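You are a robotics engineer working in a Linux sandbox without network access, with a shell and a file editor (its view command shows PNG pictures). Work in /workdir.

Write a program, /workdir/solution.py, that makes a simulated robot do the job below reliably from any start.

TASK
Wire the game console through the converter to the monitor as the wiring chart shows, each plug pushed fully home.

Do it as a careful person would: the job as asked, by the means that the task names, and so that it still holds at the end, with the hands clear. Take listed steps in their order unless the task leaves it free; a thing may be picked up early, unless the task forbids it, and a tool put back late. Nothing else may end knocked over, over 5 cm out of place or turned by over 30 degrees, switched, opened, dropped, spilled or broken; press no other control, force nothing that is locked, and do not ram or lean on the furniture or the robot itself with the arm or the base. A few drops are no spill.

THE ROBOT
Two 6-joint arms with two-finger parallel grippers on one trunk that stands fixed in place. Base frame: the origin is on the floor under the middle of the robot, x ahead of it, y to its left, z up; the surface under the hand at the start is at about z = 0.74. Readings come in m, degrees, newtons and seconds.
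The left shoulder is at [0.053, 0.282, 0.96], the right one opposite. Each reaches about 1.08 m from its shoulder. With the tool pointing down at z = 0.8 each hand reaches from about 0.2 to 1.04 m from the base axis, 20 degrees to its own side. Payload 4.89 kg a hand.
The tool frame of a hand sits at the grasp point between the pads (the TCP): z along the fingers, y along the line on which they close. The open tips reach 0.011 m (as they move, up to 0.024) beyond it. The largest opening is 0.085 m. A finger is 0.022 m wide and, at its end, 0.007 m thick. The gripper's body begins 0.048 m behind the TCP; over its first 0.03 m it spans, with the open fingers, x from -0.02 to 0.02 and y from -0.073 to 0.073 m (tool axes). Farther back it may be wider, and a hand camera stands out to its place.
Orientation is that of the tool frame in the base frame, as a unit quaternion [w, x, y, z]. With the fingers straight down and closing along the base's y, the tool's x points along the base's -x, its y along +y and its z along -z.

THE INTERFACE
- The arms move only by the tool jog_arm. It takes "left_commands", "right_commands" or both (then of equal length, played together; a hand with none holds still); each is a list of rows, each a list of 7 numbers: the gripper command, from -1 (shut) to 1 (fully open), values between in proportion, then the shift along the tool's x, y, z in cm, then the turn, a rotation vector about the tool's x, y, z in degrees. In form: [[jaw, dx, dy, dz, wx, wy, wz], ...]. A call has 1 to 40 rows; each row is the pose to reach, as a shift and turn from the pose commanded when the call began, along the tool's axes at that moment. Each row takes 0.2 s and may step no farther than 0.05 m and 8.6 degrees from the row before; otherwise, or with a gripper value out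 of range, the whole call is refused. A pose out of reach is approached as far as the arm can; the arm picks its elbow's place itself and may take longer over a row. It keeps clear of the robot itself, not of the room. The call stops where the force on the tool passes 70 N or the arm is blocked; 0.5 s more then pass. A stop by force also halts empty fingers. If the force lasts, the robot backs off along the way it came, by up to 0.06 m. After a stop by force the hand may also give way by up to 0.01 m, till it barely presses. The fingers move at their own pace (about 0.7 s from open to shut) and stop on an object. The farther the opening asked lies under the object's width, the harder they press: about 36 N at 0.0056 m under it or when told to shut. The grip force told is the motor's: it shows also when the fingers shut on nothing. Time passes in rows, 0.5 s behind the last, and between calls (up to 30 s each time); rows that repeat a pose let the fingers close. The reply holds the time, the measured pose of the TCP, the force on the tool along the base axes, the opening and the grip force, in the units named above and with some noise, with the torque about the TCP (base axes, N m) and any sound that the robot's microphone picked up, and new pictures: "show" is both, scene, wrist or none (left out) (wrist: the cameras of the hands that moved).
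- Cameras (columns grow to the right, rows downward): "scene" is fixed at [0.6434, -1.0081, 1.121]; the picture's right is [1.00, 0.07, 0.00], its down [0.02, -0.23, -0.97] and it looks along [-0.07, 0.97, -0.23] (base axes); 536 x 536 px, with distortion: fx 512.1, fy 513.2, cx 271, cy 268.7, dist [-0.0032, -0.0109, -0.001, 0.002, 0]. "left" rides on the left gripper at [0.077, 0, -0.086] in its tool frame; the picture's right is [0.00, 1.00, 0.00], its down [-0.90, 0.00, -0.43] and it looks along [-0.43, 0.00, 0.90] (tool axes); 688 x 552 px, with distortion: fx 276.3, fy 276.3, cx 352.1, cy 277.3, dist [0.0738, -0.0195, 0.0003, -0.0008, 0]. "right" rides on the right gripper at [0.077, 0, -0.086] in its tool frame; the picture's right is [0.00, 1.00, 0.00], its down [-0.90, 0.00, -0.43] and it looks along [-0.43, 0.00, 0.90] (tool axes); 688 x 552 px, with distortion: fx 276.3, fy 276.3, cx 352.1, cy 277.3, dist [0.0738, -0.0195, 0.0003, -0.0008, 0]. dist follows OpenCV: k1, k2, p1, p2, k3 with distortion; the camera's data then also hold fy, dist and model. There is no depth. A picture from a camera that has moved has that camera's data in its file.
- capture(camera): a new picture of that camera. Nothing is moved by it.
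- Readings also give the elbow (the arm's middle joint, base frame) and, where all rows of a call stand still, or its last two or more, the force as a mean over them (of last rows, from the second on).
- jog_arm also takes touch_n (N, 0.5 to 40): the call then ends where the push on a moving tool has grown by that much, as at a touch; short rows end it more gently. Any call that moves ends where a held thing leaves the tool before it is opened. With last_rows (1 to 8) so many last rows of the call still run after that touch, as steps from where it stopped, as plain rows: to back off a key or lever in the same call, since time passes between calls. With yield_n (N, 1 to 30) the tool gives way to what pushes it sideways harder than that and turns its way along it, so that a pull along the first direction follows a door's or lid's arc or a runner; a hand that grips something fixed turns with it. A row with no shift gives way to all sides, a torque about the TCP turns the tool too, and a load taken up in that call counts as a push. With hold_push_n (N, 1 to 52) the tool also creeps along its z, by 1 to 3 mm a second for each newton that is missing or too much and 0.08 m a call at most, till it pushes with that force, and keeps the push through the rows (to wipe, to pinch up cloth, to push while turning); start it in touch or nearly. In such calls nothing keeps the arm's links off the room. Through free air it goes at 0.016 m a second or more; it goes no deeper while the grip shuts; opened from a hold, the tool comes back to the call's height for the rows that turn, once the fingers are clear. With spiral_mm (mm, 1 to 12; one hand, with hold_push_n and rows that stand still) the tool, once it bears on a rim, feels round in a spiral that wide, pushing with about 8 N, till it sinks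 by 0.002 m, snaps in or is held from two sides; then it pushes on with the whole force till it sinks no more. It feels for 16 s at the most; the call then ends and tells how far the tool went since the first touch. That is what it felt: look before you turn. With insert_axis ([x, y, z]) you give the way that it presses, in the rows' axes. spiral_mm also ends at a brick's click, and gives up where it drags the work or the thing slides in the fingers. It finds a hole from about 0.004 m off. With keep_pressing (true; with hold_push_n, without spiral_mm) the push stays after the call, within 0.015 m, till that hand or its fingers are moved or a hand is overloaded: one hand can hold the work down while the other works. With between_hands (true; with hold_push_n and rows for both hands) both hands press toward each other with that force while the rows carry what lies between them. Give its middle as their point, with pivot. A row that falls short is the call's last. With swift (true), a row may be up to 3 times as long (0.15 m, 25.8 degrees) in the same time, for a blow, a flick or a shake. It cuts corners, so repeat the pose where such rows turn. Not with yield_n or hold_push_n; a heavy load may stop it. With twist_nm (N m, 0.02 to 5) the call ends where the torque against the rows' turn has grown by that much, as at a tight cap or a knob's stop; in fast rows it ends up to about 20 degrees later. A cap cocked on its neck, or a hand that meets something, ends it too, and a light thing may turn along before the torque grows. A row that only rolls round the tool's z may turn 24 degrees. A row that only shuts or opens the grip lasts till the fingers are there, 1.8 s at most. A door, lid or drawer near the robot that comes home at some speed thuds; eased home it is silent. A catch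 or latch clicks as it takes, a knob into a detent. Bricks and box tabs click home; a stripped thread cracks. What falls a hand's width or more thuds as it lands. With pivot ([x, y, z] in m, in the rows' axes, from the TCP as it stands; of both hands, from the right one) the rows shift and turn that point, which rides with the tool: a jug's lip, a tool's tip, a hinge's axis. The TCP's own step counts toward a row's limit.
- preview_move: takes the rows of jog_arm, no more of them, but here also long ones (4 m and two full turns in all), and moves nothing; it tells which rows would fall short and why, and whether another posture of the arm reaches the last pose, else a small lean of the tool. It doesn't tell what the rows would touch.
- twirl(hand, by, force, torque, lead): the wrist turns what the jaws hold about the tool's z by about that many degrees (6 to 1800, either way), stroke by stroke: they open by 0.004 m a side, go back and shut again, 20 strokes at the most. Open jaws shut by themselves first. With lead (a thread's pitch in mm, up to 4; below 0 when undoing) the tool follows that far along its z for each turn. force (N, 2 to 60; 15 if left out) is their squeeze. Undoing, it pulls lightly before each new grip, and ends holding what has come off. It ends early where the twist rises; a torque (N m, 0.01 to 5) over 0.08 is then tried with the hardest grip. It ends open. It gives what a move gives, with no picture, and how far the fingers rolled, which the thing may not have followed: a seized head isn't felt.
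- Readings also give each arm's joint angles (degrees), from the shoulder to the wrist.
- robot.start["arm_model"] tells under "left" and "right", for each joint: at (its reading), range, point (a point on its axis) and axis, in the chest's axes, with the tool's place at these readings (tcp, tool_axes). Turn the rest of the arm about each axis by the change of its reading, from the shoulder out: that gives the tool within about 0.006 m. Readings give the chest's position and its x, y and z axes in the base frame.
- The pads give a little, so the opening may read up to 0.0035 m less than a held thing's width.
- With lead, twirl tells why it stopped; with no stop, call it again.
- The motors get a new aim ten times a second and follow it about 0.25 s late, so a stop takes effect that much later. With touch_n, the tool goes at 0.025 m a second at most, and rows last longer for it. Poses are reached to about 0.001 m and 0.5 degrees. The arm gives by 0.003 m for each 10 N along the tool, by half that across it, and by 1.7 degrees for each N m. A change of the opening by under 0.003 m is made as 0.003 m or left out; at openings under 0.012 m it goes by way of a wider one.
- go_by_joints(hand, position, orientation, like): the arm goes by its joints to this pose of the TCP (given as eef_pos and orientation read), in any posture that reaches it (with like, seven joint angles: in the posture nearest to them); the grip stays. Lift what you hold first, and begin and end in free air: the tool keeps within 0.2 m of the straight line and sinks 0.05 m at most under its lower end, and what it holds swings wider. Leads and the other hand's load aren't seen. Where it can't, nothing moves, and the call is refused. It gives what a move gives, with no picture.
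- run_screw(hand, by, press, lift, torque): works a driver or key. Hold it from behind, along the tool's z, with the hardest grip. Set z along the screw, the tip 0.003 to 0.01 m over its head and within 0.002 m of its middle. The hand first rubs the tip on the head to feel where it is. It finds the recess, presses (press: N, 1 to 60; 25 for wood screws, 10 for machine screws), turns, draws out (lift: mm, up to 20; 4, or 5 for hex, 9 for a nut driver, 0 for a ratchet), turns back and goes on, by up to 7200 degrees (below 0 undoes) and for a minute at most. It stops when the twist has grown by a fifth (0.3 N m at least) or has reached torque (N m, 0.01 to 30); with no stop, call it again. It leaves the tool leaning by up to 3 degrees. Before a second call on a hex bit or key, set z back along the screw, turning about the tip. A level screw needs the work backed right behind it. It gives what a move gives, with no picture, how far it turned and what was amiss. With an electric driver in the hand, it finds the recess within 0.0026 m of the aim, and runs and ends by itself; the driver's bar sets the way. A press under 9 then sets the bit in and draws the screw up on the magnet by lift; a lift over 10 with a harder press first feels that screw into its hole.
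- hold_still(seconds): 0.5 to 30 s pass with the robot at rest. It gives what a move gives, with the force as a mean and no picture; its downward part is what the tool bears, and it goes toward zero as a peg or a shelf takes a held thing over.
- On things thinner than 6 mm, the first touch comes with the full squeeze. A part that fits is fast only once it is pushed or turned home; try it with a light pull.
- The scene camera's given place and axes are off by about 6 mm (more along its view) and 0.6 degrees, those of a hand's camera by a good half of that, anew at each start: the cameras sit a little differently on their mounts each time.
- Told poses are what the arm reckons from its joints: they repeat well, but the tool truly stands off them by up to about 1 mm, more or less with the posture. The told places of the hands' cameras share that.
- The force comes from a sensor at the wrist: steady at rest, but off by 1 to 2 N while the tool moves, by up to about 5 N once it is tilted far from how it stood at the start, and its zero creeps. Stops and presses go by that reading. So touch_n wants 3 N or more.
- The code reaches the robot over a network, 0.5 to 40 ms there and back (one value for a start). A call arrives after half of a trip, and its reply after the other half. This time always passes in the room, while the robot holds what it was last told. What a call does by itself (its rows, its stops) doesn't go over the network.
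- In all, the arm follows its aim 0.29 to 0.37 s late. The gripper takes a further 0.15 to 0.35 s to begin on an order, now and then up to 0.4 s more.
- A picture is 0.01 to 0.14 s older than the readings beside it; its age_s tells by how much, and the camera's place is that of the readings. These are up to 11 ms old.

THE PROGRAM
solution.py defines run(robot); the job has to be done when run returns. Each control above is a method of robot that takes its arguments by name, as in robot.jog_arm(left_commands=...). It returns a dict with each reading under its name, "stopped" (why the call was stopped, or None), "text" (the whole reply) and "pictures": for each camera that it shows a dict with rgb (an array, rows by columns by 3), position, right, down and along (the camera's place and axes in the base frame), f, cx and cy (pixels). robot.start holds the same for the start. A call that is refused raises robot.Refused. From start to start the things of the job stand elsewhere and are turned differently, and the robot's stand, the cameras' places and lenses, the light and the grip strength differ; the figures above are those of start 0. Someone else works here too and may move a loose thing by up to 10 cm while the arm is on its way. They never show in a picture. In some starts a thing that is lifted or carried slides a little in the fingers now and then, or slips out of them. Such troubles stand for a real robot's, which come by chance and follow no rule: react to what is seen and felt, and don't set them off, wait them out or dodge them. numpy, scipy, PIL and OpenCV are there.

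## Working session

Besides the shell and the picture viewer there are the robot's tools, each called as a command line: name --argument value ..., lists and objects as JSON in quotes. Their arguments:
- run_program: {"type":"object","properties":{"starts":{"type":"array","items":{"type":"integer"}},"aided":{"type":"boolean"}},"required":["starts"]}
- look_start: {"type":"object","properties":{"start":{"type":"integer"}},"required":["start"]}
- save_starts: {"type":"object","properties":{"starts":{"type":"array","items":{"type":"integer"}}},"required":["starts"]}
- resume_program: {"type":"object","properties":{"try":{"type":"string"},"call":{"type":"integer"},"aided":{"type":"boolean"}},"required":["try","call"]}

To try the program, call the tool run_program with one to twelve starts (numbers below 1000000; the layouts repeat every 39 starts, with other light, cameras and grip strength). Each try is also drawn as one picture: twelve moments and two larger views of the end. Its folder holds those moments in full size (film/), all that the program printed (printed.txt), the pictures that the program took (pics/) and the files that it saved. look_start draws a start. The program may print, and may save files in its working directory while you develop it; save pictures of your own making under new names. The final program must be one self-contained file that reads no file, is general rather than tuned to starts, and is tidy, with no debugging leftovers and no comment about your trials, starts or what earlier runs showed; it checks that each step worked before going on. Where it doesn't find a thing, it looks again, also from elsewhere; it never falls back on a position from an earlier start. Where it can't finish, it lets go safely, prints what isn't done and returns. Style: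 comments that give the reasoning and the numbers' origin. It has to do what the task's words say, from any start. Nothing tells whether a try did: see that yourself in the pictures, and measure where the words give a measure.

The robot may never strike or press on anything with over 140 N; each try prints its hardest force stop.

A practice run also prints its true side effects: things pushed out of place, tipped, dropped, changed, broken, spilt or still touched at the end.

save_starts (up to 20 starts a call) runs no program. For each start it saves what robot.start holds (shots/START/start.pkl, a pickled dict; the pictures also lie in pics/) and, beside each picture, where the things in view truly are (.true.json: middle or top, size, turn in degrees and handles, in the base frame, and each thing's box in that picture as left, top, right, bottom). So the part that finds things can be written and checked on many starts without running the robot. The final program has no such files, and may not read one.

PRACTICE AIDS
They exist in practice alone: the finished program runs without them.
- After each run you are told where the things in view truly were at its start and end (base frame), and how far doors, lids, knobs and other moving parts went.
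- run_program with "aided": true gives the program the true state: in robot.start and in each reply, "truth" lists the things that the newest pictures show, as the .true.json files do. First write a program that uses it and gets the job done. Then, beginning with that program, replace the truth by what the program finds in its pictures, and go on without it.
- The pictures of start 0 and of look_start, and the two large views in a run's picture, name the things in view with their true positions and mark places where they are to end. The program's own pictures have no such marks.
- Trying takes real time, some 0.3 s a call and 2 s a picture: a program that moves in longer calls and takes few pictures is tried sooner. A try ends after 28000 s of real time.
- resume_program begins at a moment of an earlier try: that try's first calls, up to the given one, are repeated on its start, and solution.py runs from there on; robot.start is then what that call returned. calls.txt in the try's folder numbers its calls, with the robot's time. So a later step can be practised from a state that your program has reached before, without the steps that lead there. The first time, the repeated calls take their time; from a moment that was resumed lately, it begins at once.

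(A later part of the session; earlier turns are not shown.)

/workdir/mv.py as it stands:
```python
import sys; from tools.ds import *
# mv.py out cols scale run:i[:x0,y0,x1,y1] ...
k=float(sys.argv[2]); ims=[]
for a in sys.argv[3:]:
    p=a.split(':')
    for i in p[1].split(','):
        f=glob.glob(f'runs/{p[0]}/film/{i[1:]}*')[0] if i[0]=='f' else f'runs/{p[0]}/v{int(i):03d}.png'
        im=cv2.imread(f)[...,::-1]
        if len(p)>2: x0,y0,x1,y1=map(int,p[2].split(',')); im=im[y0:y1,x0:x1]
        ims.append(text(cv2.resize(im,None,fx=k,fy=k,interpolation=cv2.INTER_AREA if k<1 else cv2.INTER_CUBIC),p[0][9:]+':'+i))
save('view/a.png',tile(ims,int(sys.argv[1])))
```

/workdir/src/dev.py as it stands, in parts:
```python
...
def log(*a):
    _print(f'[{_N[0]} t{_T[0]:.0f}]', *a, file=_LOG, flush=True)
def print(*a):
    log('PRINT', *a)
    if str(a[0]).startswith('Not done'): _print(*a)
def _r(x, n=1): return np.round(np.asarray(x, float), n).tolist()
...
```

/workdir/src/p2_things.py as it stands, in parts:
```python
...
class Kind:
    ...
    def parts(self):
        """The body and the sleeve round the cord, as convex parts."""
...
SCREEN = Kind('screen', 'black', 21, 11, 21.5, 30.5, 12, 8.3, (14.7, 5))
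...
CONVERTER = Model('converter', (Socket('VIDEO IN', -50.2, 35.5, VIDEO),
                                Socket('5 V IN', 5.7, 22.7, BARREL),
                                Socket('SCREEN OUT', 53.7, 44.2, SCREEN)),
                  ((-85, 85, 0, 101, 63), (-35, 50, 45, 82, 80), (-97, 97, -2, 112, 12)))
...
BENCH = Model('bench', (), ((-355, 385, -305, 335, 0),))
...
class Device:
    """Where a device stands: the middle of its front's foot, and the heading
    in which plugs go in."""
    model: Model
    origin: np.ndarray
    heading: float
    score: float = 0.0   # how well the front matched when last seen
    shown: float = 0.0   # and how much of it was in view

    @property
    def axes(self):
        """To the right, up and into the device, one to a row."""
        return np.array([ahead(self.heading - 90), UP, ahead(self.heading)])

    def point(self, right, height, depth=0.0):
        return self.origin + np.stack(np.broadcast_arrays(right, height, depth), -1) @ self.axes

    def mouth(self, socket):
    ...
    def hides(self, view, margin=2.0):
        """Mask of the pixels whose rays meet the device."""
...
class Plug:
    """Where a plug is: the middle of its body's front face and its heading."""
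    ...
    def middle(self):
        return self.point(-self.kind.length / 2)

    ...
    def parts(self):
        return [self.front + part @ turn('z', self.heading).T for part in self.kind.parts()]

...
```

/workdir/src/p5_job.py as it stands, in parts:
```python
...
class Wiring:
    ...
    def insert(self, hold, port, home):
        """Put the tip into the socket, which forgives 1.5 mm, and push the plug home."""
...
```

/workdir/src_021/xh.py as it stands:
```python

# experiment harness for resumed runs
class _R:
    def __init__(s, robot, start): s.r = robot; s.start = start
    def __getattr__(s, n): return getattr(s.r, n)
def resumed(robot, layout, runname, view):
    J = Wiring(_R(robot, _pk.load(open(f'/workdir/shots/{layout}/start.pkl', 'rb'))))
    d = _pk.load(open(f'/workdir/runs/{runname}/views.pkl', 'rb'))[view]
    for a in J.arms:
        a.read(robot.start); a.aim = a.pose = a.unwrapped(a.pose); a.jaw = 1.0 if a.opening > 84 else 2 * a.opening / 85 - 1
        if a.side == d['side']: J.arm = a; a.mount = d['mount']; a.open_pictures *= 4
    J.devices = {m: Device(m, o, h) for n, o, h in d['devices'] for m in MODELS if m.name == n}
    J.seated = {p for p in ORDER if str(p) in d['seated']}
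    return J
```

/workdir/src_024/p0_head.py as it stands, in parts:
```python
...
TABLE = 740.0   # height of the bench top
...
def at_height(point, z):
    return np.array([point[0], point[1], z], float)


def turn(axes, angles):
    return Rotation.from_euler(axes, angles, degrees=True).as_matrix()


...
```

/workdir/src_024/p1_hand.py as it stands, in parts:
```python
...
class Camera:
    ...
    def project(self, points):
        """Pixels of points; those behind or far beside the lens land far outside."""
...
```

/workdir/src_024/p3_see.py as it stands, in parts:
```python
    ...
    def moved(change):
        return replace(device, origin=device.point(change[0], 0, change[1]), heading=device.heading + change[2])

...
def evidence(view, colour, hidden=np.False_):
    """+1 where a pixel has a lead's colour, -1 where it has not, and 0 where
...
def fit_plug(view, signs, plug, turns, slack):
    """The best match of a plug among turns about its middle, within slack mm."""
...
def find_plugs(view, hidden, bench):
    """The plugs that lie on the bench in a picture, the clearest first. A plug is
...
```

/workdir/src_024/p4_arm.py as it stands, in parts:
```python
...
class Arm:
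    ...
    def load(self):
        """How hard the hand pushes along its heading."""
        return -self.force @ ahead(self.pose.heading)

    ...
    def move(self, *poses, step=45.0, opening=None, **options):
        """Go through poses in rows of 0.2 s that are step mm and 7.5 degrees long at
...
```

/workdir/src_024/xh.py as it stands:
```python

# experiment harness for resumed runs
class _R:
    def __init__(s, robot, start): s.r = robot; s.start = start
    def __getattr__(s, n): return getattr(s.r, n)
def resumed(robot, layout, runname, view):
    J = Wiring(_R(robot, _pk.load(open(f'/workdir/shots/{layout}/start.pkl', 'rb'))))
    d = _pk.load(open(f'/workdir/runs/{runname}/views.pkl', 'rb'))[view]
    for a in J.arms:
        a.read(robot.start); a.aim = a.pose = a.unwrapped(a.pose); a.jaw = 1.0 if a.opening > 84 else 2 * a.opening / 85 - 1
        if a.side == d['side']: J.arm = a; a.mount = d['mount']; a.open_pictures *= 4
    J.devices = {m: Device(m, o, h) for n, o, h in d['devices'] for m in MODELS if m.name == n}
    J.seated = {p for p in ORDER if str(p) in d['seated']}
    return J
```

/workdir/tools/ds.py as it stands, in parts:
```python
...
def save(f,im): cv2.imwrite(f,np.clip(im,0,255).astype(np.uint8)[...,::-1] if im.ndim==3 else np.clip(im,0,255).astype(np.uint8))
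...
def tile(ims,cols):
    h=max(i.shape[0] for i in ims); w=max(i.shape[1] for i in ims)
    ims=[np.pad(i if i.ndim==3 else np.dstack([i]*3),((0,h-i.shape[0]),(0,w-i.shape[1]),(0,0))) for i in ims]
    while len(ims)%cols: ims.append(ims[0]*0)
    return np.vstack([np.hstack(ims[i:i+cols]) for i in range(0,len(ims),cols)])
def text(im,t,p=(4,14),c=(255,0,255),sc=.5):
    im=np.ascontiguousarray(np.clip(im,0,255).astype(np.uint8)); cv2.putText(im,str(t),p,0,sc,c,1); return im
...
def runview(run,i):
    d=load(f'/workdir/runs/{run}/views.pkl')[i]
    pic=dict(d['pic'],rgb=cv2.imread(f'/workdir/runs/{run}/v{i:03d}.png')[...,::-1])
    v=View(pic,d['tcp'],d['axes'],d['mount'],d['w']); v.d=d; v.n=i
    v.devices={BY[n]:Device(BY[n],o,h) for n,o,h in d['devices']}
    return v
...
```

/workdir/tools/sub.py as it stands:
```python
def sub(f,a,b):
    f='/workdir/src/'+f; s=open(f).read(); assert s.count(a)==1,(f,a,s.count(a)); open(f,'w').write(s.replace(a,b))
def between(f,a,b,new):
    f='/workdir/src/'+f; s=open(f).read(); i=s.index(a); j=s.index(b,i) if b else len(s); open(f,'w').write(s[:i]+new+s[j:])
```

View /workdir/runs/028_start112/film.png

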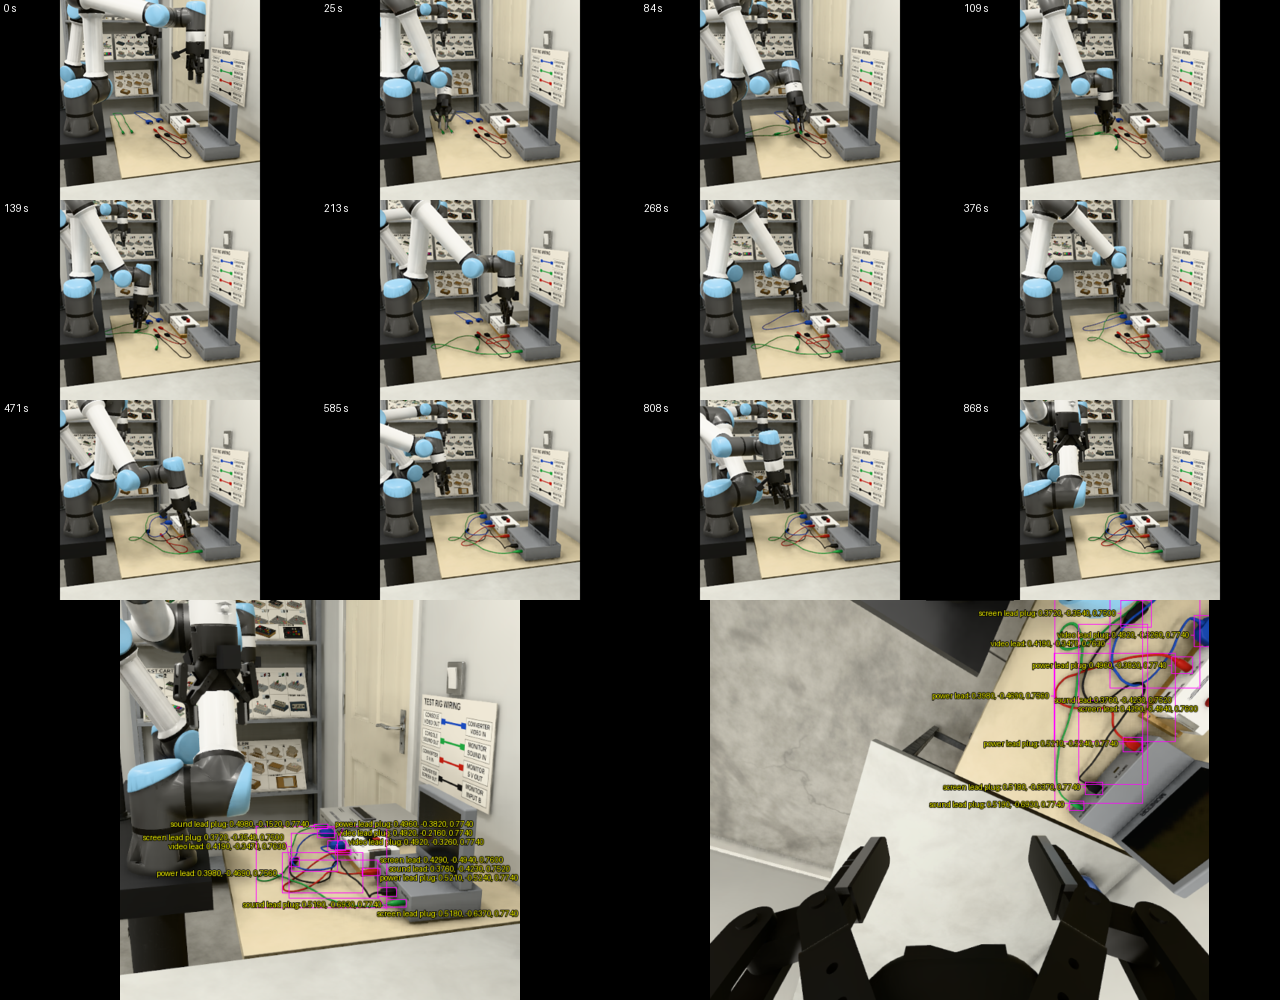

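```bash
cd /workdir && python mv.py 3 0.62 028_start112:22,23,28,31,33,37 && ./lg 028_start112 0 11 190 | cut -c1-260
```

```text
[1] l 12 P[349,403,1139.1] h-3.1 l-0.1 F [-0,0,0.0] w 85.1 
[2] r 7 P[444,-332,1010.6] h20.1 l25.1 F [0,0,-1.4] w 85.1 
[3] VIEW 0 look_from
[3] search_devices -> <console [510,-160.0] h0.0 s0.93 v1.00> <converter [510,-376.4] h0.0 s0.95 v1.00> <monitor [534,-552.7] h-2.2 s0.69 v0.77>
[3] search_devices -> <monitor [532,-608.5] h-2.3 s0.89 v0.49>
[4] r 5 P[360,-376,1009.9] h0.2 l10.1 F [0,0,-0.9] w 85.1 
[5] VIEW 1 look_from
[5] note_plugs -> (<video [477,-214.4] h-75 s0.89> <video [415,-229.9] h-75 s0.88> <flat power [450,-306.4] h109 s0.88> <screen [457,-409.2] h103 s0.88> <round power [414,-334.1] h99 s0.87> 
[5] next_port -> monitor SOUND IN
[6] r 13 P[253,-324,857.4] h-86.9 l15.2 F [0,1,-0.1] w 21.1 
[7] VIEW 2 inspect
[7] note_plugs -> (<sound [253,-354.8] h-88 s0.90> <sound [299,-352.2] h-86 s0.89> <round power [415,-336.6] h100 s0.88> <flat power [451,-308.0] h109 s0.82> <screen [458,-411.2] h103 s0.79>
[7] clutter <sound [253,-354.8] h-88 s0.90> 0
[7] plan_fetch -> (right P[256,-333,768.3] h-88.0 l30.0 11.30 [-1,40,0.0])
[8] r 6 P[255,-334,784.5] h-88.2 l30.2 F [1,1,0.8] w 21.1 
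[9] r 6 T7 P[255,-334,768.0] h-88.2 l30.1 F [1,1,0.1] w 21.1 
[10] r 1 P[255,-334,768.2] h-88.2 l30.2 F [0,1,0.6] w 12.1 
[11] r 6 T7 P[254,-294,778.1] h-88.2 l30.1 F [1,1,-0.4] w 12.1 
```

View /workdir/view/a.png

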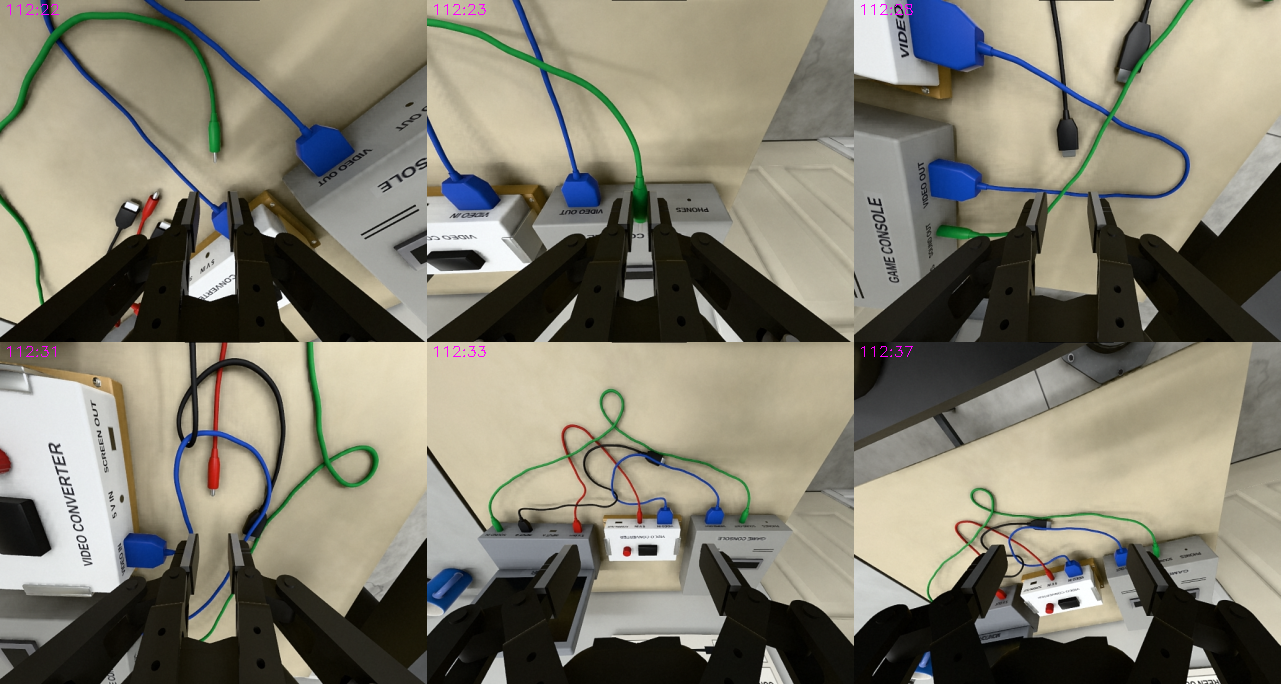

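```bash
cd /workdir && sed -n 120,257p src/p3_see.py
```

```text
            row, column = np.unravel_index(match.argmax(), match.shape)
            origin = (at_height(centre, TABLE) + steps[row] * ahead(heading)
                      + (steps[column] - right[0, count // 2]) * ahead(heading - 90))
            found[model].append(Device(model, origin, heading, match[row, column]))
    best = {}
    for model, guesses in found.items():
        rivals = []
        for guess in sorted(guesses, key=lambda d: -d.score):
            if len(rivals) < 3 and all(np.linalg.norm(guess.origin - d.origin) > 15 for d in rivals):
                rivals.append(guess)
        best[model] = max((fit_device(view, hidden, d, taken[model]) for d in rivals),
                          key=lambda d: d.score * min(1.0, 0.4 + d.shown))
    return best


# -------------------------------------------------------------- finding plugs

def ramp(values, low, high):
    return np.clip((values - low) / (high - low), 0, 1)


def lead_colours(rgb, clear):
    """How surely each pixel shows a lead of each colour, from 0 to 1.
    Tints are log ratios to the bench, the commonest thing in view, which
    takes out the camera's colour cast; each ramp lies midway between two classes."""
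    smooth = cv2.GaussianBlur(rgb, (0, 0), 0.6) + 12   # keeps grain in the dark from reading as tint
    grey = smooth.mean(2)
    bench = np.median(smooth[clear & (grey > np.percentile(grey[clear], 40))], axis=0)
    red, green, blue = np.log(smooth / bench).transpose(2, 0, 1)
    cool, leafy = blue - red, green - (red + blue) / 2
    shares = {'blue': ramp(cool, 0.45, 0.75) * ramp(leafy, 0.35, 0.2),
              'green': ramp(leafy, 0.15, 0.4) * ramp(green - red, 0.1, 0.3),
              'red': ramp(red - green, 0.35, 0.7)}
    # Shadows on the bench get as dark as the sheen on a black plug, but are warmer.
    small = cv2.resize(grey, None, fx=0.25, fy=0.25, interpolation=cv2.INTER_AREA)
    around = cv2.resize(cv2.morphologyEx(small, cv2.MORPH_CLOSE, disc(10)), grey.shape[::-1])
    limit = 0.36 + 0.24 * ramp(cool, -0.15, 0.12)
    tinted = cv2.dilate(np.minimum(2 * sum(shares.values()), 1), disc(1))
    shares['black'] = ramp(grey / around - limit, 0.06, -0.06) * (1 - tinted)
    return {colour: (share * clear).astype(np.float32) for colour, share in shares.items()}


def evidence(view, colour, hidden=np.False_):
    """+1 where a pixel has a lead's colour, -1 where it has not, and 0 where
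    that cannot be told: behind the hand, a device or another lead."""
    others = sum(view.colours[c] for c in COLOURS if c != colour and c != 'black')
    others = cv2.dilate(np.minimum(others, 1), disc(1))
    own = view.colours[colour]
    return ((own - (1 - own) * (1 - others)) * (view.clear & ~hidden)).astype(np.float32)


def dark_evidence(view, part):
    """The same for a black plug before a dark device: +1 where a pixel is about
    as dark as the place where the plug should be."""
    grey = cv2.GaussianBlur(view.rgb.mean(2), (0, 0), 0.6) + 12
    own = np.median(grey[view.cover([part])])
    return ((2 * ramp(grey / own, 1.45, 1.15) - 1) * view.clear).astype(np.float32)


def match_outline(view, signs, parts, slack):
    """Slide the outline of a plug's parts over the evidence by up to slack mm.
    Returns the best score (1 if the outline is filled and nothing of that
    colour lies round it) and the shift in pixels."""
    body = parts[0].mean(0)
    pixel = (body - view.place) @ view.axes[:, 2] / view.matrix[0, 0]
    if pixel < 0.1:
        return -1.0, np.zeros(2)
    rim, play = int(np.ceil(2.5 / pixel)), int(np.ceil(slack / pixel))
    hulls = [cv2.convexHull(view.project(part).astype(np.float32))[:, 0] for part in parts]
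    low = np.floor(np.vstack(hulls).min(0)) - rim
    size = (np.ceil(np.vstack(hulls).max(0)) + rim + 1 - low).astype(int)
    if size.max() > 400:
        return -1.0, np.zeros(2)
    layers = []
    for hull in hulls:   # drawn four times too fine, for smooth edges
        fine = np.zeros(4 * size[::-1], np.uint8)
        cv2.fillConvexPoly(fine, np.round((hull - low) * 4 + 1.5).astype(np.int32), 255)
        layers.append(cv2.resize(fine, size, interpolation=cv2.INTER_AREA) / np.float32(255))
    inside = np.maximum(*layers)
    around = np.maximum(cv2.dilate(layers[0], disc(rim)) - inside, 0)
    pattern = (inside / inside.sum() - around / around.sum()) / 2
    patch = cv2.warpAffine(signs, np.c_[np.eye(2), play - low], size + 2 * play, flags=cv2.INTER_NEAREST)
    scores = cv2.matchTemplate(patch, pattern, cv2.TM_CCORR)
    crest = np.maximum(scores - scores.max() + 0.04, 0)
    return scores.max(), np.array(ndimage.center_of_mass(crest))[::-1] - play


def fit_plug(view, signs, plug, turns, slack):
    """The best match of a plug among turns about its middle, within slack mm."""
    results = []
    for angle in turns:
        trial = replace(plug, heading=wrap(plug.heading + angle))
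        trial.front = plug.middle + plug.kind.length / 2 * ahead(trial.heading)
        trial.score, shift = match_outline(view, signs, trial.parts(), slack)
        trial.front += view.on_level(view.project(plug.middle) + shift, plug.front[2]) - plug.middle
        results.append(trial)
    return max(results, key=lambda p: p.score)


def distinct(plugs):
    """The plugs, the clearest first, without those that are a clearer one over again."""
    kept = []
    for plug in sorted(plugs, key=lambda p: -p.score):
        if all(p.kind.colour != plug.kind.colour or np.linalg.norm(p.middle - plug.middle) > 0.9 * p.kind.width
               for p in kept):
            kept.append(plug)
    return kept


def find_plugs(view, hidden, bench):
    """The plugs that lie on the bench in a picture, the clearest first. A plug is
    a stretch of a lead's colour that is much wider than the cord, yet no wide patch."""
    grain = 2.0
    left, right, front, back, _ = bench.model.boxes[0]
    across, depth = np.meshgrid(np.arange(left, right, grain), np.arange(front, back, grain))
    level = bench.point(across, 6, depth)
    plugs = []
    for colour in COLOURS:
        signs = evidence(view, colour, hidden)
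        shares = view.resample(view.colours[colour] * ~hidden, level)
        dense = cv2.GaussianBlur(shares, (0, 0), 4 / grain)
        promise = (dense > 0.5) * (dense - 0.6 * cv2.GaussianBlur(shares, (0, 0), 14 / grain))
        for _ in range(9):
            spot = np.unravel_index(promise.argmax(), promise.shape)
            if promise[spot] < 0.3:
                break
            fits = []
            for kind in (k for k in KINDS if k.colour == colour):
                plug = Plug(kind, at_height(level[spot], TABLE + kind.height / 2) + [kind.length / 2, 0, 0], 0.0)
                plug = fit_plug(view, signs, plug, np.arange(0, 360, 15), 14)
                plug = fit_plug(view, signs, plug, (-8, -4, 0, 4, 8, 172, 176, 180, 184, 188), 5)
                fits.append(fit_plug(view, signs, plug, np.arange(-3, 3.1, 1), 2))
            plug = max(fits, key=lambda p: p.score)
            promise[np.linalg.norm(level - level[spot], axis=-1) < 14] = 0
            if plug.score > 0.5:
                promise[np.linalg.norm(level - plug.middle, axis=-1) < max(plug.kind.width, 25) * 0.7] = 0
                plugs.append(plug)
    return distinct(plugs)
```

```bash
cd /workdir && sed -n 18,26p runs/028_start112/calls.txt | cut -c1-400; grep -n "^\[2[12] " runs/028_start112/log.txt | cut -c1-300; cat > src/x9.py <<'EOF'
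def _run(robot):
    J = resumed(robot, 34, '028_start112', 3); arm = J.arm; arm.jaw = -1.0
    def rep():
        r = arm.reply; log('J', _r(r['right_joint angles']), _r(r['right_elbow'], 3), r['stopped'], _r(r['right_wrist_torque'], 2))
    rep()
    arm.move(arm.aim.moved(up=-18), step=2, touch_n=25); rep()
    for k in range(8):
        arm.move(arm.aim.moved(up=8), step=8, touch_n=7); rep()
        if arm.reply['stopped']: log(arm.reply['text'])
    cv2.imwrite('scene.png', robot.capture(camera='scene')['pictures']['scene']['rgb'][..., ::-1])
EOF
./build.sh src/dev.py src/xh.py src/x9.py
```

```text
18 43.9 s jog_arm
19 45.6 s jog_arm
20 47.3 s jog_arm
21 49.2 s jog_arm
22 49.8 s jog_arm
23 50.6 s jog_arm
24 75.6 s jog_arm
25 76.7 s jog_arm
26 84.4 s jog_arm
36:[21 t49]   jog r 3 {'touch_n': 7.0} P[250.1, -286.0, 766.7] h-86.8 l29.8 F [1.1, 2.8, 0.4] w 11.7 the force on the tool passed its limit at 70 N (the readings are from   
37:[22 t50]   jog r 17 {'touch_n': 7.0} P[251.1, -285.2, 767.7] h-87.0 l29.6 F [-0.2, 3.3, 1.7] w 11.7 the force on the tool passed its limit at 70 N (the readings are from   
38:[22 t50] free_cord  -> None
```

resume_program --try "028_start112" --call 19

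```text
start 112: the program ran to its end; ended at 54 s after 10 calls; force stops 4, the hardest at 70 N; side effects: rig sound a is still touched; picture: runs/029_start112/film.png
truly, at the start (base frame, m): video lead middle [0.408, -0.073, 0.742]; video lead plug middle [0.41, -0.213, 0.747], turned -166.0 degrees; video lead plug middle [0.472, -0.198, 0.747], turned -166.0 degrees; sound lead middle [0.262, -0.119, 0.74]; sound lead plug middle [0.253, -0.342, 0.746], turned -177.0 degrees; sound lead plug middle [0.298, -0.34, 0.746], turned -177.0 degrees; power lead middle [0.473, -0.452, 0.742]; power lead plug middle [0.416, -0.348, 0.746], turned 9.0 degrees; power lead plug middle [0.454, -0.321, 0.745], turned 19.0 degrees; screen lead middle [0.462, -0.562, 0.743]; screen lead plug middle [0.412, -0.425, 0.745], turned 12.0 degrees; screen lead plug middle [0.461, -0.424, 0.745], turned 13.0 degrees; rig monitor middle [0.607, -0.611, 0.852], turned -92.0 degrees; game console middle [0.635, -0.16, 0.774], turned -90.0 degrees; light switch rocker middle [0.834, -0.25, 1.193], turned to 7.0 degrees (shut -7.0, open 7.0)
truly, at the end (base frame, m): video lead middle [0.408, -0.073, 0.742]; video lead plug middle [0.41, -0.213, 0.747], turned -166.0 degrees; video lead plug middle [0.472, -0.198, 0.747], turned -166.0 degrees; sound lead middle [0.259, -0.102, 0.742]; sound lead plug middle [0.251, -0.3, 0.77], turned -175.0 degrees; sound lead plug middle [0.296, -0.34, 0.746], turned -177.0 degrees; power lead middle [0.473, -0.452, 0.742]; power lead plug middle [0.416, -0.348, 0.746], turned 9.0 degrees; power lead plug middle [0.454, -0.321, 0.745], turned 19.0 degrees; screen lead middle [0.462, -0.562, 0.743]; screen lead plug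 middle [0.412, -0.425, 0.745], turned 12.0 degrees; screen lead plug middle [0.461, -0.424, 0.745], turned 13.0 degrees; game console middle [0.635, -0.16, 0.774], turned -90.0 degrees
truly, parts that move: light switch rocker turns from -7 (shut) to 7 (open) degrees: 7 at the start, 7 to 7 on the way, 7 at the end
t 54.3 seated 0
```

```bash
cd /workdir && cut -c1-330 runs/029_start112/log.txt | head -44; python - <<'EOF'
import pickle
s=pickle.load(open('/workdir/shots/34/start.pkl','rb'))
print(s['arm_model']['right']['range'], s['arm_model']['right']['at'])
EOF
```

```text
[0 t0] J [28.3, 10.1, 0.0, 153.7, 149.9, 116.7, 118.6] [0.122, -0.378, 1.378] None [0.18, 0.21, -0.09]
[1 t47]   jog r 10 {'touch_n': 25.0} P[251.6, -284.7, 768.7] h-87.1 l29.6 F [0.1, 3.8, 1.3] w 11.7 the force on the tool changed by as much as was asked; the commanded p  
[1 t47] J [28.8, 10.2, 0.0, 153.1, 149.5, 116.4, 119.1] [0.122, -0.378, 1.378] stopped in row 5 (right hand): the force on the tool changed by as much as was asked; the commanded pose now lies on the row's line, as far along as the tool got [0.14, 0.37, -0.19]
[2 t48]   jog r 2 {'touch_n': 7.0} P[250.3, -285.3, 768.0] h-87.0 l29.6 F [2.0, 1.3, -0.1] w 11.7 the force on the tool passed its limit at 70 N (the readings are from   
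[2 t48] J [28.7, 10.2, 0.0, 153.1, 149.3, 116.3, 119.1] [0.123, -0.378, 1.378] stopped in row 1 (right hand): the force on the tool passed its limit at 70 N (the readings are from after the stop); the commanded pose is now the measured one [0.18, 0.25, -0.13]
[2 t48] t: 47.8
left_eef_pos: [0.3487, 0.403, 1.1393]
left_orientation: [-0.002, 0.027, 1.0, -0.001]
left_force: [-0.8, -0.4, -0.8]
left_wrist_torque: [0.04, -0.05, 0.01]
left_grip_width: 0.0851
left_grasp_force: 0.0
left_joint angles: [-24.2, -32.5, 0.0, 113.3, 80.5, 90.0, -27.3]
left_elbow: [-0.1458, 0.3199, 1.3182]
right_eef_pos: [0.2503, -0.2853, 0.768]
right_orientation: [0.184, 0.666, 0.701, -0.177]
right_force: [1.4, -1.9, -0.1]
right_wrist_torque: [0.18, 0.25, -0.13]
right_grip_width: 0.0117
right_grasp_force: 36.1
right_joint angles: [28.7, 10.2, 0.0, 153.1, 149.3, 116.3, 119.1]
right_elbow: [0.1231, -0.3781, 1.378]
right joints allow a turn about the tool's z of: [50.0, -290.0]
chest position: [-0.0009, -0.0001, 0.96]
chest axes: [[1.0, -0.0001, 0.001], [0.0001, 1.0, 0.0002], [-0.001, -0.0002, 1.0]]
stops so far: 1, the hardest at 70 N
stopped in row 1 (right hand): the force on the tool passed its limit at 70 N (the readings are from after the stop); the commanded pose is now the measured one
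[3 t48]   jog r 2 {'touch_n': 7.0} P[250.7, -285.1, 767.9] h-87.0 l29.7 F [-0.2, 1.5, 2.1] w 11.7 the force on the tool passed its limit at 70 N (the readings are from   
[3 t48] J [28.7, 10.2, 0.0, 153.1, 149.1, 116.4, 119.2] [0.123, -0.378, 1.378] stopped in row 1 (right hand): the force on the tool passed its limit at 70 N (the readings are from after the stop); the commanded pose is now the measured one [0.16, 0.12, -0.08]
[3 t48] t: 48.3
left_eef_pos: [0.3497, 0.4035, 1.1393]
left_orientation: [-0.001, 0.027, 1.0, 0.0]
left_force: [1.2, 0.2, -0.2]
left_wrist_torque: [0.0, 0.11, -0.01]
left_grip_width: 0.0851
left_grasp_force: 0.2
left_joint angles: [-24.2, -32.6, 0.0, 113.3, 80.5, 90.0, -27.3]
left_elbow: [-0.1458, 0.3199, 1.3182]
right_eef_pos: [0.2507, -0.2851, 0.7679]
right_orientation: [0.184, 0.666, 0.701, -0.178]
right_force: [1.5, 0.3, 2.1]
right_wrist_torque: [0.16, 0.12, -0.08]
right_grip_width: 0.0117
right_grasp_force: 35.9
[[-170.0, 170.0], [-95.0, 112.0], [0.0, 0.0], [2.0, 164.0], [-66.0, 273.0], [-170.0, 170.0], [-175.0, 175.0]] [-37.3, -14.76, 0.0, 123.25, 108.54, 89.99, -37.24]
```

View /workdir/runs/029_start112/scene.png

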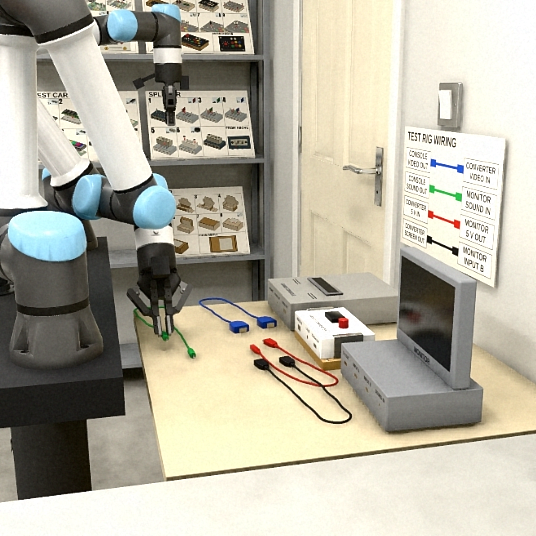

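```bash
cd /workdir && grep "^\[" runs/029_start112/log.txt | grep -v " t: " | cut -c1-170 | tail -16; python - <<'EOF'
import glob,re
import numpy as np
# press-flat outcomes by lean
from collections import defaultdict
D=defaultdict(list)
for f in sorted(glob.glob('/workdir/runs/02[148]*/log.txt')):
    L=[l for l in open(f)]
    for i,l in enumerate(L):
        if "10 {'touch_n': 25.0}" in l and 'pick' in L[i+1]:
            g=lambda s:[float(x) for x in re.search(r'P\[(.*?)\]',s).group(1).split(',')]
            a,b=np.array(g(L[i-1])),np.array(g(l)); lean=round(float(re.search(r' l(-?[\d.]+)',L[i-1]).group(1))/10)*10
            k=re.search(r'H\((\w+)',L[i+1]).group(1)
            D[k,lean].append((np.linalg.norm((b-a)[:2]),(b-a)[2]))
for k in sorted(D):
    d=np.array(D[k]); print(k,len(d),'xy',np.percentile(d[:,0],[50,100]).round(1),'dz',np.percentile(d[:,1],[0,50,100]).round(1))
EOF
```

```text
[2 t48]   jog r 2 {'touch_n': 7.0} P[250.3, -285.3, 768.0] h-87.0 l29.6 F [2.0, 1.3, -0.1] w 11.7 the force on the tool passed its limit at 70 N (the readings are from   
[2 t48] J [28.7, 10.2, 0.0, 153.1, 149.3, 116.3, 119.1] [0.123, -0.378, 1.378] stopped in row 1 (right hand): the force on the tool passed its limit at 70 N (the readings
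[3 t48]   jog r 2 {'touch_n': 7.0} P[250.7, -285.1, 767.9] h-87.0 l29.7 F [-0.2, 1.5, 2.1] w 11.7 the force on the tool passed its limit at 70 N (the readings are from   
[3 t48] J [28.7, 10.2, 0.0, 153.1, 149.1, 116.4, 119.2] [0.123, -0.378, 1.378] stopped in row 1 (right hand): the force on the tool passed its limit at 70 N (the readings
[4 t49]   jog r 2 {'touch_n': 7.0} P[250.0, -285.9, 766.7] h-86.8 l29.8 F [1.1, 2.8, 0.4] w 11.7 the force on the tool passed its limit at 70 N (the readings are from   
[4 t49] J [28.6, 10.6, 0.0, 153.1, 149.4, 116.4, 119.0] [0.126, -0.376, 1.378] stopped in row 1 (right hand): the force on the tool passed its limit at 70 N (the readings
[5 t50]   jog r 2 {'touch_n': 7.0} P[250.9, -285.1, 767.6] h-87.0 l29.6 F [-0.2, 3.3, 1.7] w 11.7 the force on the tool passed its limit at 70 N (the readings are from   
[5 t50] J [28.7, 10.3, 0.0, 153.1, 149.3, 116.3, 119.1] [0.123, -0.377, 1.378] stopped in row 1 (right hand): the force on the tool passed its limit at 70 N (the readings
[6 t51]   jog r 2 {'touch_n': 7.0} P[250.5, -285.8, 766.4] h-87.0 l29.6 F [1.4, 1.1, 0.8] w 11.7 the force on the tool changed by as much as was asked; the commanded p  
[6 t51] J [28.6, 10.6, 0.0, 153.2, 149.7, 116.3, 119.1] [0.125, -0.377, 1.378] stopped in row 1 (right hand): the force on the tool changed by as much as was asked; the c
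[7 t52]   jog r 2 {'touch_n': 7.0} P[250.5, -285.7, 774.3] h-87.0 l29.6 F [0.8, 1.3, -0.3] w 11.7   
[7 t52] J [28.6, 8.3, 0.0, 153.0, 147.2, 116.3, 119.1] [0.111, -0.384, 1.381] None [0.09, 0.19, -0.12]
[8 t53]   jog r 2 {'touch_n': 7.0} P[250.5, -286.0, 782.4] h-87.0 l29.6 F [1.5, 1.3, -0.2] w 11.7   
[8 t53] J [28.6, 6.2, 0.0, 152.7, 144.7, 116.3, 119.1] [0.097, -0.392, 1.383] None [0.17, 0.17, -0.11]
[9 t54]   jog r 2 {'touch_n': 7.0} P[250.2, -286.4, 790.7] h-87.1 l29.7 F [0.6, 1.3, -0.4] w 11.7   
[9 t54] J [28.6, 3.8, 0.0, 152.3, 142.1, 116.3, 119.1] [0.082, -0.4, 1.384] None [0.06, 0.17, -0.11]
('flat', 0) 27 xy [0.4 1.3] dz [-3.5 -0.1  0. ]
('flat', 10) 1 xy [0.5 0.5] dz [0. 0. 0.]
('flat', 20) 1 xy [0.6 0.6] dz [-1.2 -1.2 -1.2]
('round', 0) 23 xy [0.6 2.9] dz [-4.2 -2.  -0.1]
('round', 10) 1 xy [0.4 0.4] dz [-0.1 -0.1 -0.1]
('screen', 0) 43 xy [0.4 1.2] dz [-3.1 -0.1  0. ]
('screen', 10) 7 xy [0.5 0.9] dz [-1.  -0.1  0. ]
('screen', 20) 3 xy [0.8 1.4] dz [-0.9 -0.2  0. ]
('screen', 30) 3 xy [0.9 1. ] dz [-0.3 -0.2  0. ]
('sound', 0) 37 xy [0.6 1.6] dz [-3.4 -0.7  0. ]
('sound', 10) 3 xy [0.9 1.1] dz [-1.1 -0.5  0. ]
('sound', 20) 4 xy [1.  1.5] dz [-1.3 -1.2 -1.1]
('sound', 30) 3 xy [1.  4.8] dz [-1.3 -1.   0.7]
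('video', 0) 51 xy [0.4 1.3] dz [-3.6 -0.1  0.3]
('video', 10) 1 xy [0.4 0.4] dz [0. 0. 0.]
('video', 30) 2 xy [0.4 0.4] dz [-0.4 -0.3 -0.1]
```

```bash
cd /workdir && ./lg 021_start30 219 224 190; grep -h "passed its limit" runs/0[12][0-9]*/log.txt -l | head -20; ./lg 028_start108 36 52 200
```

```text
[219] r 5 P[365,-377,783.6] h118.0 l-0.0 F [0,-1,-0.4] w 20.8 
[220] r 5 T7 P[364,-376,767.1] h118.0 l-0.2 F [0,-0,0.3] w 20.8 
[221] r 1 P[365,-376,767.2] h118.0 l-0.0 F [-0,-0,0.3] w 12.0 
[222] r 10 T25 P[365,-376,764.9] h117.9 l0.3 F [-4,-2,-0.3] w 11.6 the force on the tool passed its limit at 70 N (the readings are from 
[222] pick -> (<round power [358,-363.8] h118 s0.94> H(round power l0 [-14,0,19.3]))
[223] r 3 T7 P[367,-377,768.2] h118.0 l-0.1 F [-4,-5,6.7] w 11.6 the force on the tool passed its limit at 70 N (the readings are from 
[224] r 20 T7 P[366,-377,764.6] h118.0 l-0.0 F [-0,-1,1.8] w 11.6 TOUCH
runs/011_start20/log.txt
runs/011_start3/log.txt
runs/014_start3/log.txt
runs/021_start30/log.txt
runs/027_start12/log.txt
runs/028_start112/log.txt
runs/029_start112/log.txt
[36] r 9 T7 P[595,-672,840.0] h2.0 l11.9 F [-0,-0,0.1] w 11.5 
[37] VIEW 7 aim_at
[37] offset -> (0.49 -0.49 -0.06)
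[37] refit <monitor [643,-586.5] h2.1 s0.97 v1.00> -> True <monitor [643,-586.0] h2.2 s0.97 v0.78>
[37] aim_at -> P[632,-670,796.0] h2.2 l0.0
[38] r 4 P[612,-670,795.3] h2.3 l0.4 F [-0,-0,0.2] w 11.5 
[39] r 9 P[619,-671,796.2] h2.2 l-0.5 F [-11,-0,3.1] w 11.5 
[40] r 2 P[618,-671,796.0] h2.1 l0.0 F [-4,-1,2.4] w 11.5 
[41] r 5 {'hold_push_n': 12,'spiral_mm': 4,'insert_axis': [-1,0,0.0]} P[625,-671,797.7] h1.9 l-2.3 F [-1,-0,-0.3] w 11.5 it sank and bears again,or is held from two sides; the commanded pose {'the rig
[41] feel_round -> P[632,-671,797.1] h2.2 l0.0
[42] r 11 T25 P[636,-673,796.1] h1.7 l-0.1 F [-13,-7,-0.7] w 11.5 
[42] push -> False
[43] r 2 P[635,-673,795.9] h2.0 l0.6 F [-4,-7,-2.0] w 11.5 
[44] r 2 P[635,-673,795.8] h2.0 l0.8 F [-1,-8,-2.7] w 11.5 
[45] r 2 P[645,-673,795.1] h2.1 l0.1 F [-13,-8,-2.0] w 11.5 
[45] jab -> False
[46] r 2 P[645,-673,795.0] h2.1 l0.4 F [-4,-10,-4.1] w 11.5 
[47] r 2 P[644,-673,794.9] h2.1 l0.8 F [-2,-8,2.1] w 11.5 
[48] r 2 P[655,-673,794.0] h2.5 l-0.2 F [-15,-7,1.3] w 11.5 
[48] jab -> False
[49] r 2 P[655,-673,793.9] h2.5 l0.3 F [-4,-6,0.2] w 11.5 
[50] r 10 P[622,-671,794.0] h2.2 l1.0 F [-0,-0,-0.2] w 11.5 
[51] r 2 T10 P[622,-671,825.3] h2.2 l1.0 F [-0,-0,-0.5] w 11.5 
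[52] r 9 T10 P[509,-644,837.1] h-37.1 l0.5 F [0,-0,0.5] w 11.5 
```

```bash
cd /workdir && cat tools/ds.py; cat mv.py; python mv.py 4 0.46 028_start112:24,25,26,27,29,30,34,35,36,38,39,40
```

```text
import sys,glob,pickle,os; sys.path.insert(0,'/workdir')
from sol import *
def load(f): return pickle.load(open(f,'rb'))
def save(f,im): cv2.imwrite(f,np.clip(im,0,255).astype(np.uint8)[...,::-1] if im.ndim==3 else np.clip(im,0,255).astype(np.uint8))
_m={}
def mount(s,n):
    f=f'/workdir/view/mount_{s}_{n}.pkl'
    if not os.path.exists(f):
        g=[load(f'/workdir/shots/{s}/start.pkl')['pictures'][n]]
        if 1<=s<=12: g+=[load(f)['pic'] for f in sorted(glob.glob(f'/workdir/runs/007_start{s}/{n[0].upper()}_*.pkl')) if 'shut' not in f][:2]
        pickle.dump(calibrate_mount(g),open(f,'wb'))
    return load(f)
def oldview(f,s,n):
    d=load(f); return View(d['pic'],d['p']*1000,d['R'],mount(s,n),d.get('w',.085)*1000)
def tile(ims,cols):
    h=max(i.shape[0] for i in ims); w=max(i.shape[1] for i in ims)
    ims=[np.pad(i if i.ndim==3 else np.dstack([i]*3),((0,h-i.shape[0]),(0,w-i.shape[1]),(0,0))) for i in ims]
    while len(ims)%cols: ims.append(ims[0]*0)
    return np.vstack([np.hstack(ims[i:i+cols]) for i in range(0,len(ims),cols)])
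def text(im,t,p=(4,14),c=(255,0,255),sc=.5):
    im=np.ascontiguousarray(np.clip(im,0,255).astype(np.uint8)); cv2.putText(im,str(t),p,0,sc,c,1); return im
BY={m.name:m for m in MODELS}
def runview(run,i):
    d=load(f'/workdir/runs/{run}/views.pkl')[i]
    pic=dict(d['pic'],rgb=cv2.imread(f'/workdir/runs/{run}/v{i:03d}.png')[...,::-1])
    v=View(pic,d['tcp'],d['axes'],d['mount'],d['w']); v.d=d; v.n=i
    v.devices={BY[n]:Device(BY[n],o,h) for n,o,h in d['devices']}
    return v
def wire(im,v,c,col=(255,0,255),k=1):
    for i in range(8):
        for b in (1,2,4):
            if not i&b:
                p=v.project(c[i]+np.linspace(0,1,12)[:,None]*(c[i|b]-c[i]))
                cv2.polylines(im,[np.round(((p+.5)*k-.5)*8).astype(np.int32)],False,col,1,cv2.LINE_AA,3)
def big(v,k): return np.ascontiguousarray(cv2.resize(v.rgb,None,fx=k,fy=k,interpolation=cv2.INTER_CUBIC).clip(0,255).astype(np.uint8))
import sys; from tools.ds import *
# mv.py out cols scale run:i[:x0,y0,x1,y1] ...
k=float(sys.argv[2]); ims=[]
for a in sys.argv[3:]:
    p=a.split(':')
    for i in p[1].split(','):
        f=glob.glob(f'runs/{p[0]}/film/{i[1:]}*')[0] if i[0]=='f' else f'runs/{p[0]}/v{int(i):03d}.png'
        im=cv2.imread(f)[...,::-1]
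        if len(p)>2: x0,y0,x1,y1=map(int,p[2].split(',')); im=im[y0:y1,x0:x1]
        ims.append(text(cv2.resize(im,None,fx=k,fy=k,interpolation=cv2.INTER_AREA if k<1 else cv2.INTER_CUBIC),p[0][9:]+':'+i))
save('view/a.png',tile(ims,int(sys.argv[1])))
```

View /workdir/view/a.png

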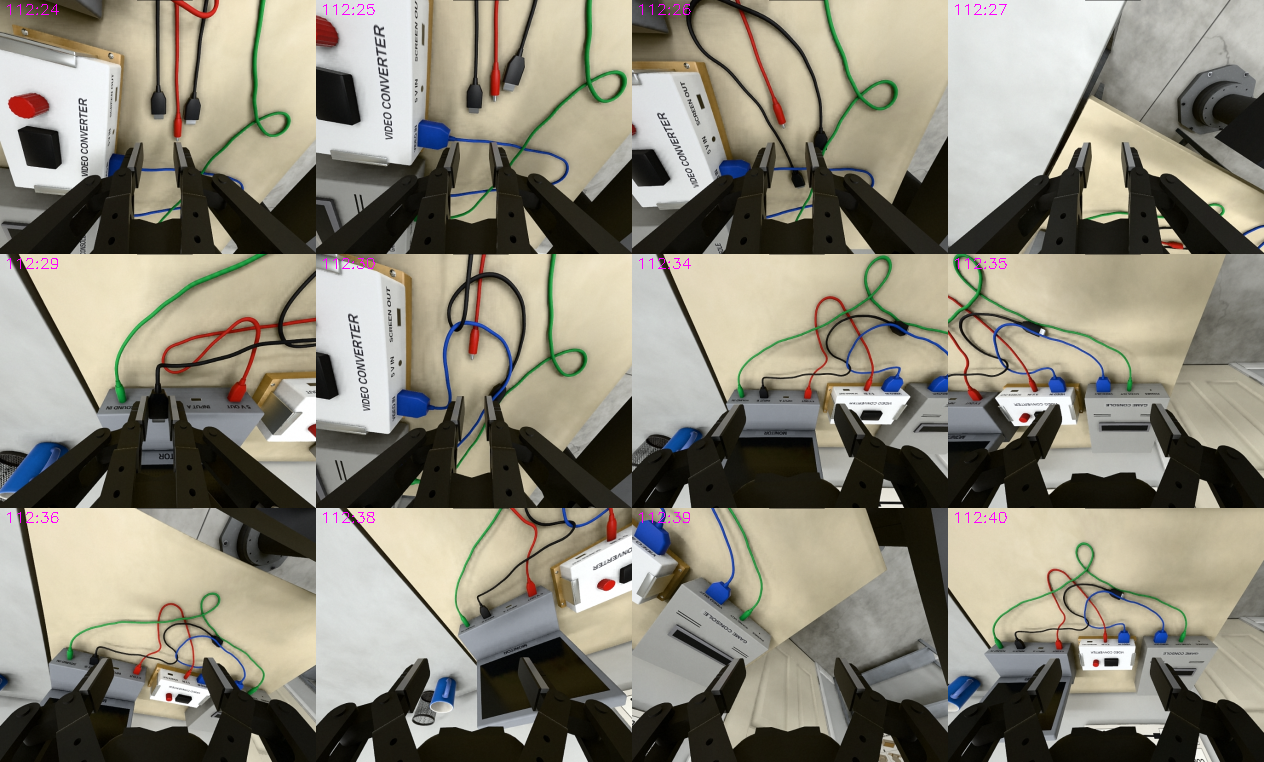

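```bash
cd /workdir && cat > /tmp/e3.py <<'EOF'
import sys; sys.path.insert(0,'/workdir/tools')
from sub import *
sub('p2_things.py','''    heading: float
    score: float = 0.0

    def point(self, forward''','''    heading: float
    score: float = 0.0
    on_edge: bool = False

    def point(self, forward''')
sub('p2_things.py',"return [self.front + part @ turn('z', self.heading).T for part in self.kind.parts()]",
"return [self.front + part @ turn('ZX', [self.heading, 90 * self.on_edge]).T for part in self.kind.parts()]")
EOF
python /tmp/e3.py; ./build.sh; cat > tools/t40.py <<'EOF'
from ds import *
import sys
def fits(v,hidden,centre):
    out=[]
    signs=evidence(v,'black',hidden)
    for edge in (False,True):
        kind=SCREEN
        plug=Plug(kind, at_height(centre, TABLE+(kind.width if edge else kind.height)/2)+[kind.length/2,0,0],0.0,on_edge=edge)
        plug = fit_plug(v, signs, plug, np.arange(0, 360, 15), 14)
        plug = fit_plug(v, signs, plug, (-8, -4, 0, 4, 8, 172, 176, 180, 184, 188), 5)
        out.append(plug)
    return out
ims=[]
for run,views,c in (('028_start112',(30,31,33,34,35,36,37),[372,-354,745]),('024_start66',(19,22,31,32,33,34,35),None)):
    for i in views:
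        v=runview(run,i); hidden=np.zeros(v.shape,bool)
        for d in v.devices.values(): hidden|=d.hides(v)
        if c is None:
            ps=[p for p in find_plugs(v,hidden,replace(v.devices[CONVERTER],model=BENCH)) if p.kind is SCREEN]
            if not ps: continue
            cc=min(ps,key=lambda p:np.linalg.norm(p.middle-v.tcp)).middle
        else: cc=np.array(c,float)
        a,b=fits(v,hidden,cc)
        print(run,i,[(round(p.score,2),np.round(p.middle[:2]).tolist(),round(p.heading)) for p in (a,b)])
        x,y=v.project(cc).astype(int); im=np.pad(v.rgb,((60,60),(60,60),(0,0)))[y+10:y+110,x+10:x+110]
        ims.append(text(cv2.resize(im,None,fx=1.8,fy=1.8,interpolation=cv2.INTER_CUBIC),f'{i} {a.score:.2f} {b.score:.2f}'))
save('view/a.png',tile(ims,7))
EOF
python tools/t40.py
```

```text
028_start112 30 [(np.float32(0.41), [376.0, -358.0], -128), (np.float32(0.33), [379.0, -361.0], -131)]
028_start112 31 [(np.float32(0.55), [377.0, -354.0], 79), (np.float32(0.36), [381.0, -358.0], 67)]
028_start112 33 [(np.float32(0.4), [374.0, -354.0], 64), (np.float32(0.35), [366.0, -350.0], 83)]
028_start112 34 [(np.float32(0.44), [373.0, -351.0], 64), (np.float32(0.41), [379.0, -351.0], 67)]
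028_start112 35 [(np.float32(0.47), [373.0, -358.0], 64), (np.float32(0.43), [366.0, -349.0], 79)]
028_start112 36 [(np.float32(0.37), [375.0, -351.0], 64), (np.float32(0.3), [365.0, -354.0], 53)]
028_start112 37 [(np.float32(0.44), [376.0, -358.0], 60), (np.float32(0.45), [373.0, -356.0], 60)]
024_start66 19 [(np.float32(0.88), [849.0, -194.0], 60), (np.float32(0.49), [851.0, -198.0], 49)]
024_start66 22 [(np.float32(0.64), [859.0, -194.0], 41), (np.float32(0.8), [858.0, -197.0], 38)]
024_start66 31 [(np.float32(0.55), [795.0, -200.0], 67), (np.float32(0.74), [794.0, -201.0], 71)]
024_start66 32 [(np.float32(0.76), [793.0, -200.0], 75), (np.float32(0.45), [796.0, -202.0], 71)]
024_start66 33 [(np.float32(0.81), [799.0, -183.0], 64), (np.float32(0.5), [801.0, -186.0], 56)]
024_start66 34 [(np.float32(0.81), [803.0, -186.0], 64), (np.float32(0.5), [805.0, -189.0], 56)]
024_start66 35 [(np.float32(0.81), [806.0, -188.0], 64), (np.float32(0.49), [808.0, -191.0], 56)]
```

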